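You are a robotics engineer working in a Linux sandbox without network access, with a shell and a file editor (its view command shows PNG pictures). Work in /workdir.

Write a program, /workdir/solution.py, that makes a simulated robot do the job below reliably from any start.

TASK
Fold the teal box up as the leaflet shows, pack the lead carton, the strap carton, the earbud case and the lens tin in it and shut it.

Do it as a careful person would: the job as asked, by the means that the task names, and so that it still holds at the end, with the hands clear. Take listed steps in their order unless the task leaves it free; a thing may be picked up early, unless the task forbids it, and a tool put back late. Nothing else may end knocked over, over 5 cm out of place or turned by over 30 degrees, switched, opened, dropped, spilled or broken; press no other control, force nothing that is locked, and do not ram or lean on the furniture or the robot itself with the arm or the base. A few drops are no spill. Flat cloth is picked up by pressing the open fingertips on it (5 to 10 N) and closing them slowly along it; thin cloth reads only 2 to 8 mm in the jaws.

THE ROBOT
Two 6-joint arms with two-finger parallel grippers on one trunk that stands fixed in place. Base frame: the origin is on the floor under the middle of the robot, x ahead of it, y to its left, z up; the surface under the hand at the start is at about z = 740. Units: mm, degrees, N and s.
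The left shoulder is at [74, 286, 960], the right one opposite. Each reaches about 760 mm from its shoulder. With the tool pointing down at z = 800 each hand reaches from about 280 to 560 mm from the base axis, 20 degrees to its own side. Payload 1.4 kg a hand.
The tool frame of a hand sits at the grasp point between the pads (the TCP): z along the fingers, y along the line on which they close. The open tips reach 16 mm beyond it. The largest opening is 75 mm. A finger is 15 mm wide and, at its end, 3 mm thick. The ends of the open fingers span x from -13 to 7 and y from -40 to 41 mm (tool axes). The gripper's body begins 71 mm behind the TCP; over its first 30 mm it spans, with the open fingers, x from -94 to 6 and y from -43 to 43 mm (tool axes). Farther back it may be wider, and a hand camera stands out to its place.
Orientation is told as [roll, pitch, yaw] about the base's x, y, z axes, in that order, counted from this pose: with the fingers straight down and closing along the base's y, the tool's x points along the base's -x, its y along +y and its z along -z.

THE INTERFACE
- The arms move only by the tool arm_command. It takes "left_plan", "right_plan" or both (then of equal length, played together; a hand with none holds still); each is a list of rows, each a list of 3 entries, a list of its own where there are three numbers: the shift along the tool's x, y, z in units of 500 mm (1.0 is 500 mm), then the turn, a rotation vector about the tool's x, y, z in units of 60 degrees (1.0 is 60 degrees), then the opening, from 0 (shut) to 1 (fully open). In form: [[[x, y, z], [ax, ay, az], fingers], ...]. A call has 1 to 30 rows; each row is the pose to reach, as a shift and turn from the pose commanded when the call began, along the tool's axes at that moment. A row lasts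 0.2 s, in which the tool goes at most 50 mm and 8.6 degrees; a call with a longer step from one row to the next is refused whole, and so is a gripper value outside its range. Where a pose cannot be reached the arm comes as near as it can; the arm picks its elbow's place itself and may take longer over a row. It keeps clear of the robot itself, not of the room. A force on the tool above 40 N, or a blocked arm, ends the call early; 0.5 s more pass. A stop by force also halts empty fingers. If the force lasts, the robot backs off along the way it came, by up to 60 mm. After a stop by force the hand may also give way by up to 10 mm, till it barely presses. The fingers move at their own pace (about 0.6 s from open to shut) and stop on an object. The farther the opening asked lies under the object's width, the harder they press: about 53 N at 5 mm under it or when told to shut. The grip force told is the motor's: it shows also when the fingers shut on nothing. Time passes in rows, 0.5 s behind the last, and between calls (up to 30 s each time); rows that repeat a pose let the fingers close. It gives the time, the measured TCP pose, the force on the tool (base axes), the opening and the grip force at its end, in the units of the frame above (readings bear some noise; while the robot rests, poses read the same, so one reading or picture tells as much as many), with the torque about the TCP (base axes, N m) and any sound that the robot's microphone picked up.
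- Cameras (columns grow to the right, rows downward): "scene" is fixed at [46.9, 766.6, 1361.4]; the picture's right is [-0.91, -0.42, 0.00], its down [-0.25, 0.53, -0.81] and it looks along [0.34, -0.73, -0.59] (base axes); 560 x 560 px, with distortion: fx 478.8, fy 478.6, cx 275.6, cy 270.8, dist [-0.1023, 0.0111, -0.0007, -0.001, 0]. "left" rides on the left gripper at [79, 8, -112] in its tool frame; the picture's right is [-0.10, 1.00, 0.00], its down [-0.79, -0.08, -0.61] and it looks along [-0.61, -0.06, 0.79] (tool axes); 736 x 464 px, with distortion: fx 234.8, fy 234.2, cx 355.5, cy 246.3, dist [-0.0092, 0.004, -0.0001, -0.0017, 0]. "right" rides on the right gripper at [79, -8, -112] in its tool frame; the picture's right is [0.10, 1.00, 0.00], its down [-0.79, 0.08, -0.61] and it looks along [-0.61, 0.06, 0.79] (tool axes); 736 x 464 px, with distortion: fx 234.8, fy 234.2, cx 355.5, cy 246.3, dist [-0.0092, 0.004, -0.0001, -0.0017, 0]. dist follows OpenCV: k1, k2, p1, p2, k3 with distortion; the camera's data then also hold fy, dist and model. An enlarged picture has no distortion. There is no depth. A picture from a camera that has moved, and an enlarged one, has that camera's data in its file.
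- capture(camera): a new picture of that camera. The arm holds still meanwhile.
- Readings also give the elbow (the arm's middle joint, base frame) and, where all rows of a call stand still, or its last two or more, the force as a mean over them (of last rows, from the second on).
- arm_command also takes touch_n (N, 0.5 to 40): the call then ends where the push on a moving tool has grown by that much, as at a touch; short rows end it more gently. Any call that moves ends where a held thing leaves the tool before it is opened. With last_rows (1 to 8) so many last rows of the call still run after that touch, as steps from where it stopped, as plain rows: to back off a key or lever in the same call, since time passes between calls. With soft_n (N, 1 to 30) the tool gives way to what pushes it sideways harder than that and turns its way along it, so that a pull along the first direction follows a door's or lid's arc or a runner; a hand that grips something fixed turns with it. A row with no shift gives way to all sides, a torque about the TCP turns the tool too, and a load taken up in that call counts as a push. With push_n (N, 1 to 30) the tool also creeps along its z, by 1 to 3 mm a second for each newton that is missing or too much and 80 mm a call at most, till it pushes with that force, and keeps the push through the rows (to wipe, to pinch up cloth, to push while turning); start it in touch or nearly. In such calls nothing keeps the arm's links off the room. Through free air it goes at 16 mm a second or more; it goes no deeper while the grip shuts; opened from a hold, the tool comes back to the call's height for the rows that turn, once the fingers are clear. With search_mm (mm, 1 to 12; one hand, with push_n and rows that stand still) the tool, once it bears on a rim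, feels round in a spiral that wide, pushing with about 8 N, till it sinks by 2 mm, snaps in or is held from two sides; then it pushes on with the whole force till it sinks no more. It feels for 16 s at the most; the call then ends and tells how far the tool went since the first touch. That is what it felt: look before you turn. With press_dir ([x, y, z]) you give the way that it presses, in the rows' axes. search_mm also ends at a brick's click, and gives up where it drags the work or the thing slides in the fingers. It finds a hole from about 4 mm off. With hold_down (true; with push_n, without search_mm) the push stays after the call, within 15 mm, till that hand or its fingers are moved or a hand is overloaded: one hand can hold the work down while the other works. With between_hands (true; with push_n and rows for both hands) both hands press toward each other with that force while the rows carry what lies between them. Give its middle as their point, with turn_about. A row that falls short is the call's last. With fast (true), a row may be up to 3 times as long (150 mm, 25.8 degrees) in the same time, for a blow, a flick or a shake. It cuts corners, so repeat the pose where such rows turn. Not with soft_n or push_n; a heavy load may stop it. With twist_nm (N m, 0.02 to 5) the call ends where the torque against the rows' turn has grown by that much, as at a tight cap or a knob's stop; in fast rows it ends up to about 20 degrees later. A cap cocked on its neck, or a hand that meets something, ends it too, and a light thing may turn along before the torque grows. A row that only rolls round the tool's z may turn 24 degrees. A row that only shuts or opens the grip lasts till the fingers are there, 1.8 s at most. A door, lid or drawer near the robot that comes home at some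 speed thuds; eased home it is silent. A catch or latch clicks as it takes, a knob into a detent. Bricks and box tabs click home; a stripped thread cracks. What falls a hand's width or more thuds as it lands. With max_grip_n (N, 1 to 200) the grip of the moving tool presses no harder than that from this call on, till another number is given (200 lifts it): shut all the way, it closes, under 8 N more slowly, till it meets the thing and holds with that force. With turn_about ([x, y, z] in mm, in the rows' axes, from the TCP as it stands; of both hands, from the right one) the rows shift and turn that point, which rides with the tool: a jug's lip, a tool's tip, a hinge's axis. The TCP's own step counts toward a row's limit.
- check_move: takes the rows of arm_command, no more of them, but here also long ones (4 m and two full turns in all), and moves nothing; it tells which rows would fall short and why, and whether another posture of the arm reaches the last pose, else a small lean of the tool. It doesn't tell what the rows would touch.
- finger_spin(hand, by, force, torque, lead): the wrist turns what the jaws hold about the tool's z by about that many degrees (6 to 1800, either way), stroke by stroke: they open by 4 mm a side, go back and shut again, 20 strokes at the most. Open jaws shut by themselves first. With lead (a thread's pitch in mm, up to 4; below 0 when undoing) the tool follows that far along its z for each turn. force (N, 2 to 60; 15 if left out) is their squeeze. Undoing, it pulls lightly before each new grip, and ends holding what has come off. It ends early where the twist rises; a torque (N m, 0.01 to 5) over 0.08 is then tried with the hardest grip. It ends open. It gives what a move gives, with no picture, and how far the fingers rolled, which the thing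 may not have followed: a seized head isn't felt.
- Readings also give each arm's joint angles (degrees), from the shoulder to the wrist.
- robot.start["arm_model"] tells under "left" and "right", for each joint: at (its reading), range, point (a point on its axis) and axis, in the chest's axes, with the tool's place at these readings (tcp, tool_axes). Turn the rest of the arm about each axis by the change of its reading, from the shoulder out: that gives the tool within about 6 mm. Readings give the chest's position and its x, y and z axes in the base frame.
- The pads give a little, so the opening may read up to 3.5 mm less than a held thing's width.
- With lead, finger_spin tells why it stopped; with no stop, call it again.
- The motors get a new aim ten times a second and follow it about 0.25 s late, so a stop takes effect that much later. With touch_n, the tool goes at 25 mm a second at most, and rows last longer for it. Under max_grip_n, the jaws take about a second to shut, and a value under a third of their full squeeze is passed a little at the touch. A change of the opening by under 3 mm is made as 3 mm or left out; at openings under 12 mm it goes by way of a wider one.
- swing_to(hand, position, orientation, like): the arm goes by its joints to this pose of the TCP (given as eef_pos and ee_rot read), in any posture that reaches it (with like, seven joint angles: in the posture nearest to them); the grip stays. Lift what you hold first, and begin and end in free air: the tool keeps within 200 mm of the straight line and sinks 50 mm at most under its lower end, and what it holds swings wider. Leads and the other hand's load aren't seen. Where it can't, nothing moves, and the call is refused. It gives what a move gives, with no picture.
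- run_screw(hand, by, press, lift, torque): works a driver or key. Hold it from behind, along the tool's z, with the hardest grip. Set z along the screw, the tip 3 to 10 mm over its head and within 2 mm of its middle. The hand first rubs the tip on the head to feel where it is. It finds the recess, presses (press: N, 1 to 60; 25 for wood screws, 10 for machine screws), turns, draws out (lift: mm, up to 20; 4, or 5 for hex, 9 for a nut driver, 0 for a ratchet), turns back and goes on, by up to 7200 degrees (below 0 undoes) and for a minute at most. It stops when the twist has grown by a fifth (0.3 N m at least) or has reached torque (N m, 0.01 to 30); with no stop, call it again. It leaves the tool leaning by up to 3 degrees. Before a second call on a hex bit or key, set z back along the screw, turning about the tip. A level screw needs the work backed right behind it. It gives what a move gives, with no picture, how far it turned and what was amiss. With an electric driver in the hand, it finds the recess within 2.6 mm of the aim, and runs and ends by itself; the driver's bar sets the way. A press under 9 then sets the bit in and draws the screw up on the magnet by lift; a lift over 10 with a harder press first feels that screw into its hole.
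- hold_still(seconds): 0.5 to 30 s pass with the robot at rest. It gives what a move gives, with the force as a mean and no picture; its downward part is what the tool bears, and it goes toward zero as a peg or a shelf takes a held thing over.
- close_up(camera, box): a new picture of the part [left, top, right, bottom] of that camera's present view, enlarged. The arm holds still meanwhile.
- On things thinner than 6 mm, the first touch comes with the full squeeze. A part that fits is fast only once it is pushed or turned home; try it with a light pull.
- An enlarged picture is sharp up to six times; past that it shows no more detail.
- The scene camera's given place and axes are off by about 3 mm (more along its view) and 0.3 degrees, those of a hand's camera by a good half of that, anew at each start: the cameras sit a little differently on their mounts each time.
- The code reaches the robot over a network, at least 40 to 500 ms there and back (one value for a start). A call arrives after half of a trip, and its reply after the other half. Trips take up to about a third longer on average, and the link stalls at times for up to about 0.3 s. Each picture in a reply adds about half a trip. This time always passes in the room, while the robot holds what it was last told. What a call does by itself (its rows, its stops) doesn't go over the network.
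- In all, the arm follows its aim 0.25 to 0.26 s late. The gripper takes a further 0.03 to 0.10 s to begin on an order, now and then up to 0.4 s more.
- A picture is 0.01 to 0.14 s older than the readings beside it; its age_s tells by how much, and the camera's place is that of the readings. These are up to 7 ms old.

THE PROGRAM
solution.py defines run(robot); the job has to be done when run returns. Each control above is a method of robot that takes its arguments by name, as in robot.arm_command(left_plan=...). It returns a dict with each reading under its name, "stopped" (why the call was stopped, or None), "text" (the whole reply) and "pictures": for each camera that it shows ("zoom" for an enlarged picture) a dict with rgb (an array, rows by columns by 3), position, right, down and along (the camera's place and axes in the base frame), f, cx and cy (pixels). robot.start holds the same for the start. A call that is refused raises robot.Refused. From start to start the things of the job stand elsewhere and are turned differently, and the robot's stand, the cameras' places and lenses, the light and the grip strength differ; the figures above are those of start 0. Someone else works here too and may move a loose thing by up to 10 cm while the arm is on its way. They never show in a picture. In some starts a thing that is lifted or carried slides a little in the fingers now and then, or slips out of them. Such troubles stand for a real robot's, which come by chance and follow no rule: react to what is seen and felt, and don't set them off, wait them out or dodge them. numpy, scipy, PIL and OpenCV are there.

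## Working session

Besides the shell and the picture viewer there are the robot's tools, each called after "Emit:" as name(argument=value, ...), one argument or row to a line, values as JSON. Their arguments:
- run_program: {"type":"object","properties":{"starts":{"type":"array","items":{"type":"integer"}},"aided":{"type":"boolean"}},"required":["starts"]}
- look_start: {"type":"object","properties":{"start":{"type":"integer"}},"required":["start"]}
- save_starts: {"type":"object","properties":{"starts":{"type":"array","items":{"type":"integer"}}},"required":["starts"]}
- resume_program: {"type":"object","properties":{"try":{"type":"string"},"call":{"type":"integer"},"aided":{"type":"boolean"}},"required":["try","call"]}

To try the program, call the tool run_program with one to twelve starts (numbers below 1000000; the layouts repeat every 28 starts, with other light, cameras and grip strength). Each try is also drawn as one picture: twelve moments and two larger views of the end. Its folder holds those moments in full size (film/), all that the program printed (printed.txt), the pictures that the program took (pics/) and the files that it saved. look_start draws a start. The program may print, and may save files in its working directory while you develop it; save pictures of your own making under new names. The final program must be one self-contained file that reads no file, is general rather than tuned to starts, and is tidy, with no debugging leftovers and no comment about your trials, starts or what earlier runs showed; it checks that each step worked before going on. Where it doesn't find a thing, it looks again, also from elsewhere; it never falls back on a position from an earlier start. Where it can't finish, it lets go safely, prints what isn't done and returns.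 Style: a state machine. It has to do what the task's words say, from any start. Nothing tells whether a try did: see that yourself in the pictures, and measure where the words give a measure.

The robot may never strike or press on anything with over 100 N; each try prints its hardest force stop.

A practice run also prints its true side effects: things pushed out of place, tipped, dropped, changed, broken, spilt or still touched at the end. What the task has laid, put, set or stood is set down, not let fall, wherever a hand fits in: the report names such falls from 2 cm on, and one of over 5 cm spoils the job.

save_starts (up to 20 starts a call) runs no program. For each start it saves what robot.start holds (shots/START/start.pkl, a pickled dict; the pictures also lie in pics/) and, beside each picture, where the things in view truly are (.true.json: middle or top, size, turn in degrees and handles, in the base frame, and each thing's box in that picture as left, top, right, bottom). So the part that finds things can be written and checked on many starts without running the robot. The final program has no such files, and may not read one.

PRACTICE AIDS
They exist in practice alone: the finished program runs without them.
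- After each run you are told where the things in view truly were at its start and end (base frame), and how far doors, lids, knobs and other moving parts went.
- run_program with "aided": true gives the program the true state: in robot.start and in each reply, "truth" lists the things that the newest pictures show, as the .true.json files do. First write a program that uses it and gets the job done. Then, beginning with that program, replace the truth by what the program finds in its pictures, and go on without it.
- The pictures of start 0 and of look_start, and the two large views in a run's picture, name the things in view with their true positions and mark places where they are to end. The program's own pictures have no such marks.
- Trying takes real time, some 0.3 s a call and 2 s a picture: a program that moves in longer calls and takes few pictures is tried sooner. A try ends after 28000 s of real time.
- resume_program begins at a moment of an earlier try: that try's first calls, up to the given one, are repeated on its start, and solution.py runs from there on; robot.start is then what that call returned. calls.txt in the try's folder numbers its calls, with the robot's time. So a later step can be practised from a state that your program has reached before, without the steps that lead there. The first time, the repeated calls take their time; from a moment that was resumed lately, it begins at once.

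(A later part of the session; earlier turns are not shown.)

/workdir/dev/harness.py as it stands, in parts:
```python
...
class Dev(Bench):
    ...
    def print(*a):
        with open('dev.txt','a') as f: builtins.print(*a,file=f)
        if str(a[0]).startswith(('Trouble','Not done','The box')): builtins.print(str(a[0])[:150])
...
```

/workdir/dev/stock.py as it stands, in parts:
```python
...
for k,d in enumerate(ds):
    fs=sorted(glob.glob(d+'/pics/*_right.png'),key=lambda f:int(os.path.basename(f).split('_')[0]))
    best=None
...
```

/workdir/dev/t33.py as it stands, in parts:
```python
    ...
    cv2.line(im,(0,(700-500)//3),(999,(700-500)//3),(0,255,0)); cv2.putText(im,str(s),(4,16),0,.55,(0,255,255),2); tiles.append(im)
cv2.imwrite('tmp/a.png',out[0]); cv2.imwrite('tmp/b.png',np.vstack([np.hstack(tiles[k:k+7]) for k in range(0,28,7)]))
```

```bash
cd /workdir && cp tmp/a.png tmp/s169.png; python3 - <<'E'
import os,cv2,numpy as np
d='runs/149_start164/pics/'; fs=sorted((f for f in os.listdir(d) if f.endswith('right.png')),key=lambda f:int(f.split('_')[0]))
print(fs[-2:]); a=cv2.imread(d+fs[-1]); a=((a/255.)**.8*255).astype(np.uint8); cv2.putText(a,'164 '+fs[-1],(4,16),0,.55,(0,255,255),2)
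s=cv2.imread('tmp/s169.png'); W=max(s.shape[1],a.shape[1])
cv2.imwrite('tmp/b.png',np.vstack([np.pad(r,((0,0),(0,W-r.shape[1]),(0,0))) for r in (a,s)]))
E
```

```text
['1046_right.png', '1068_right.png']
```

View /workdir/tmp/b.png

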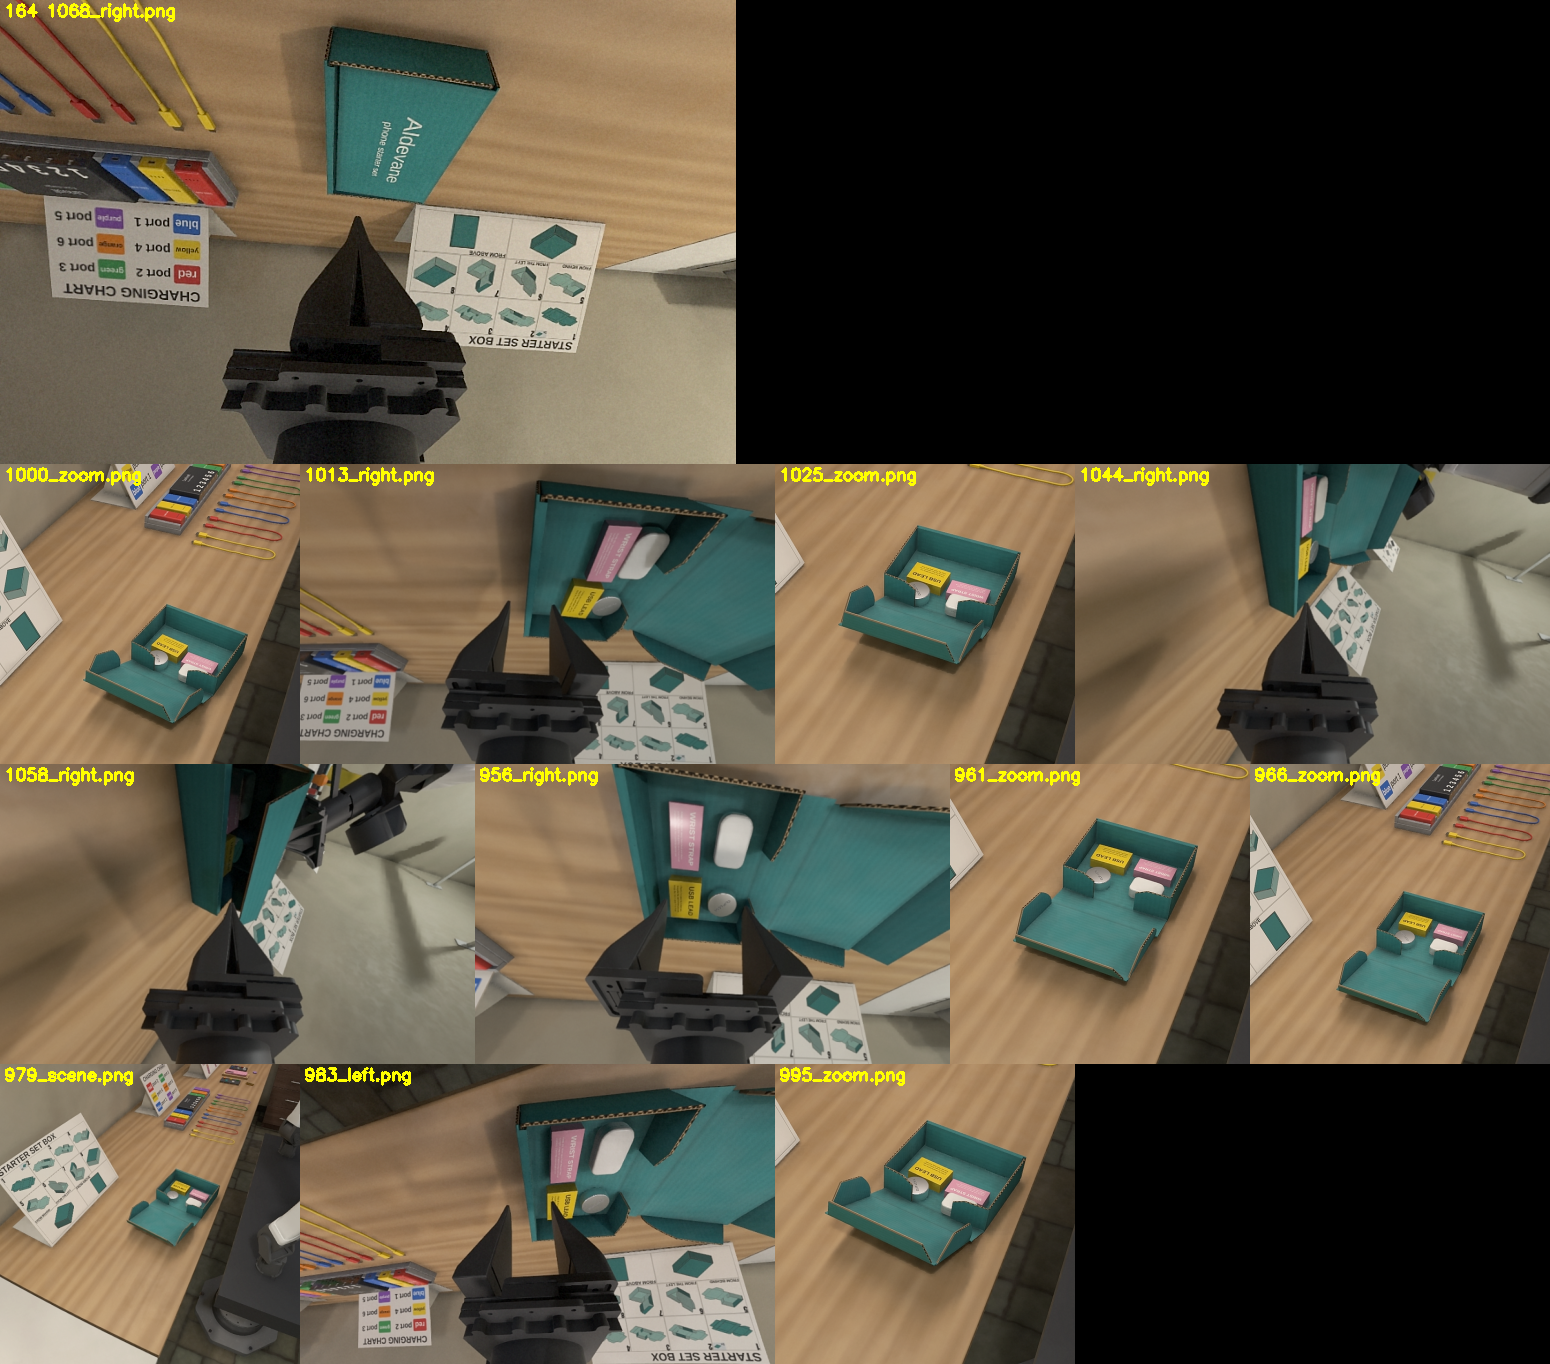

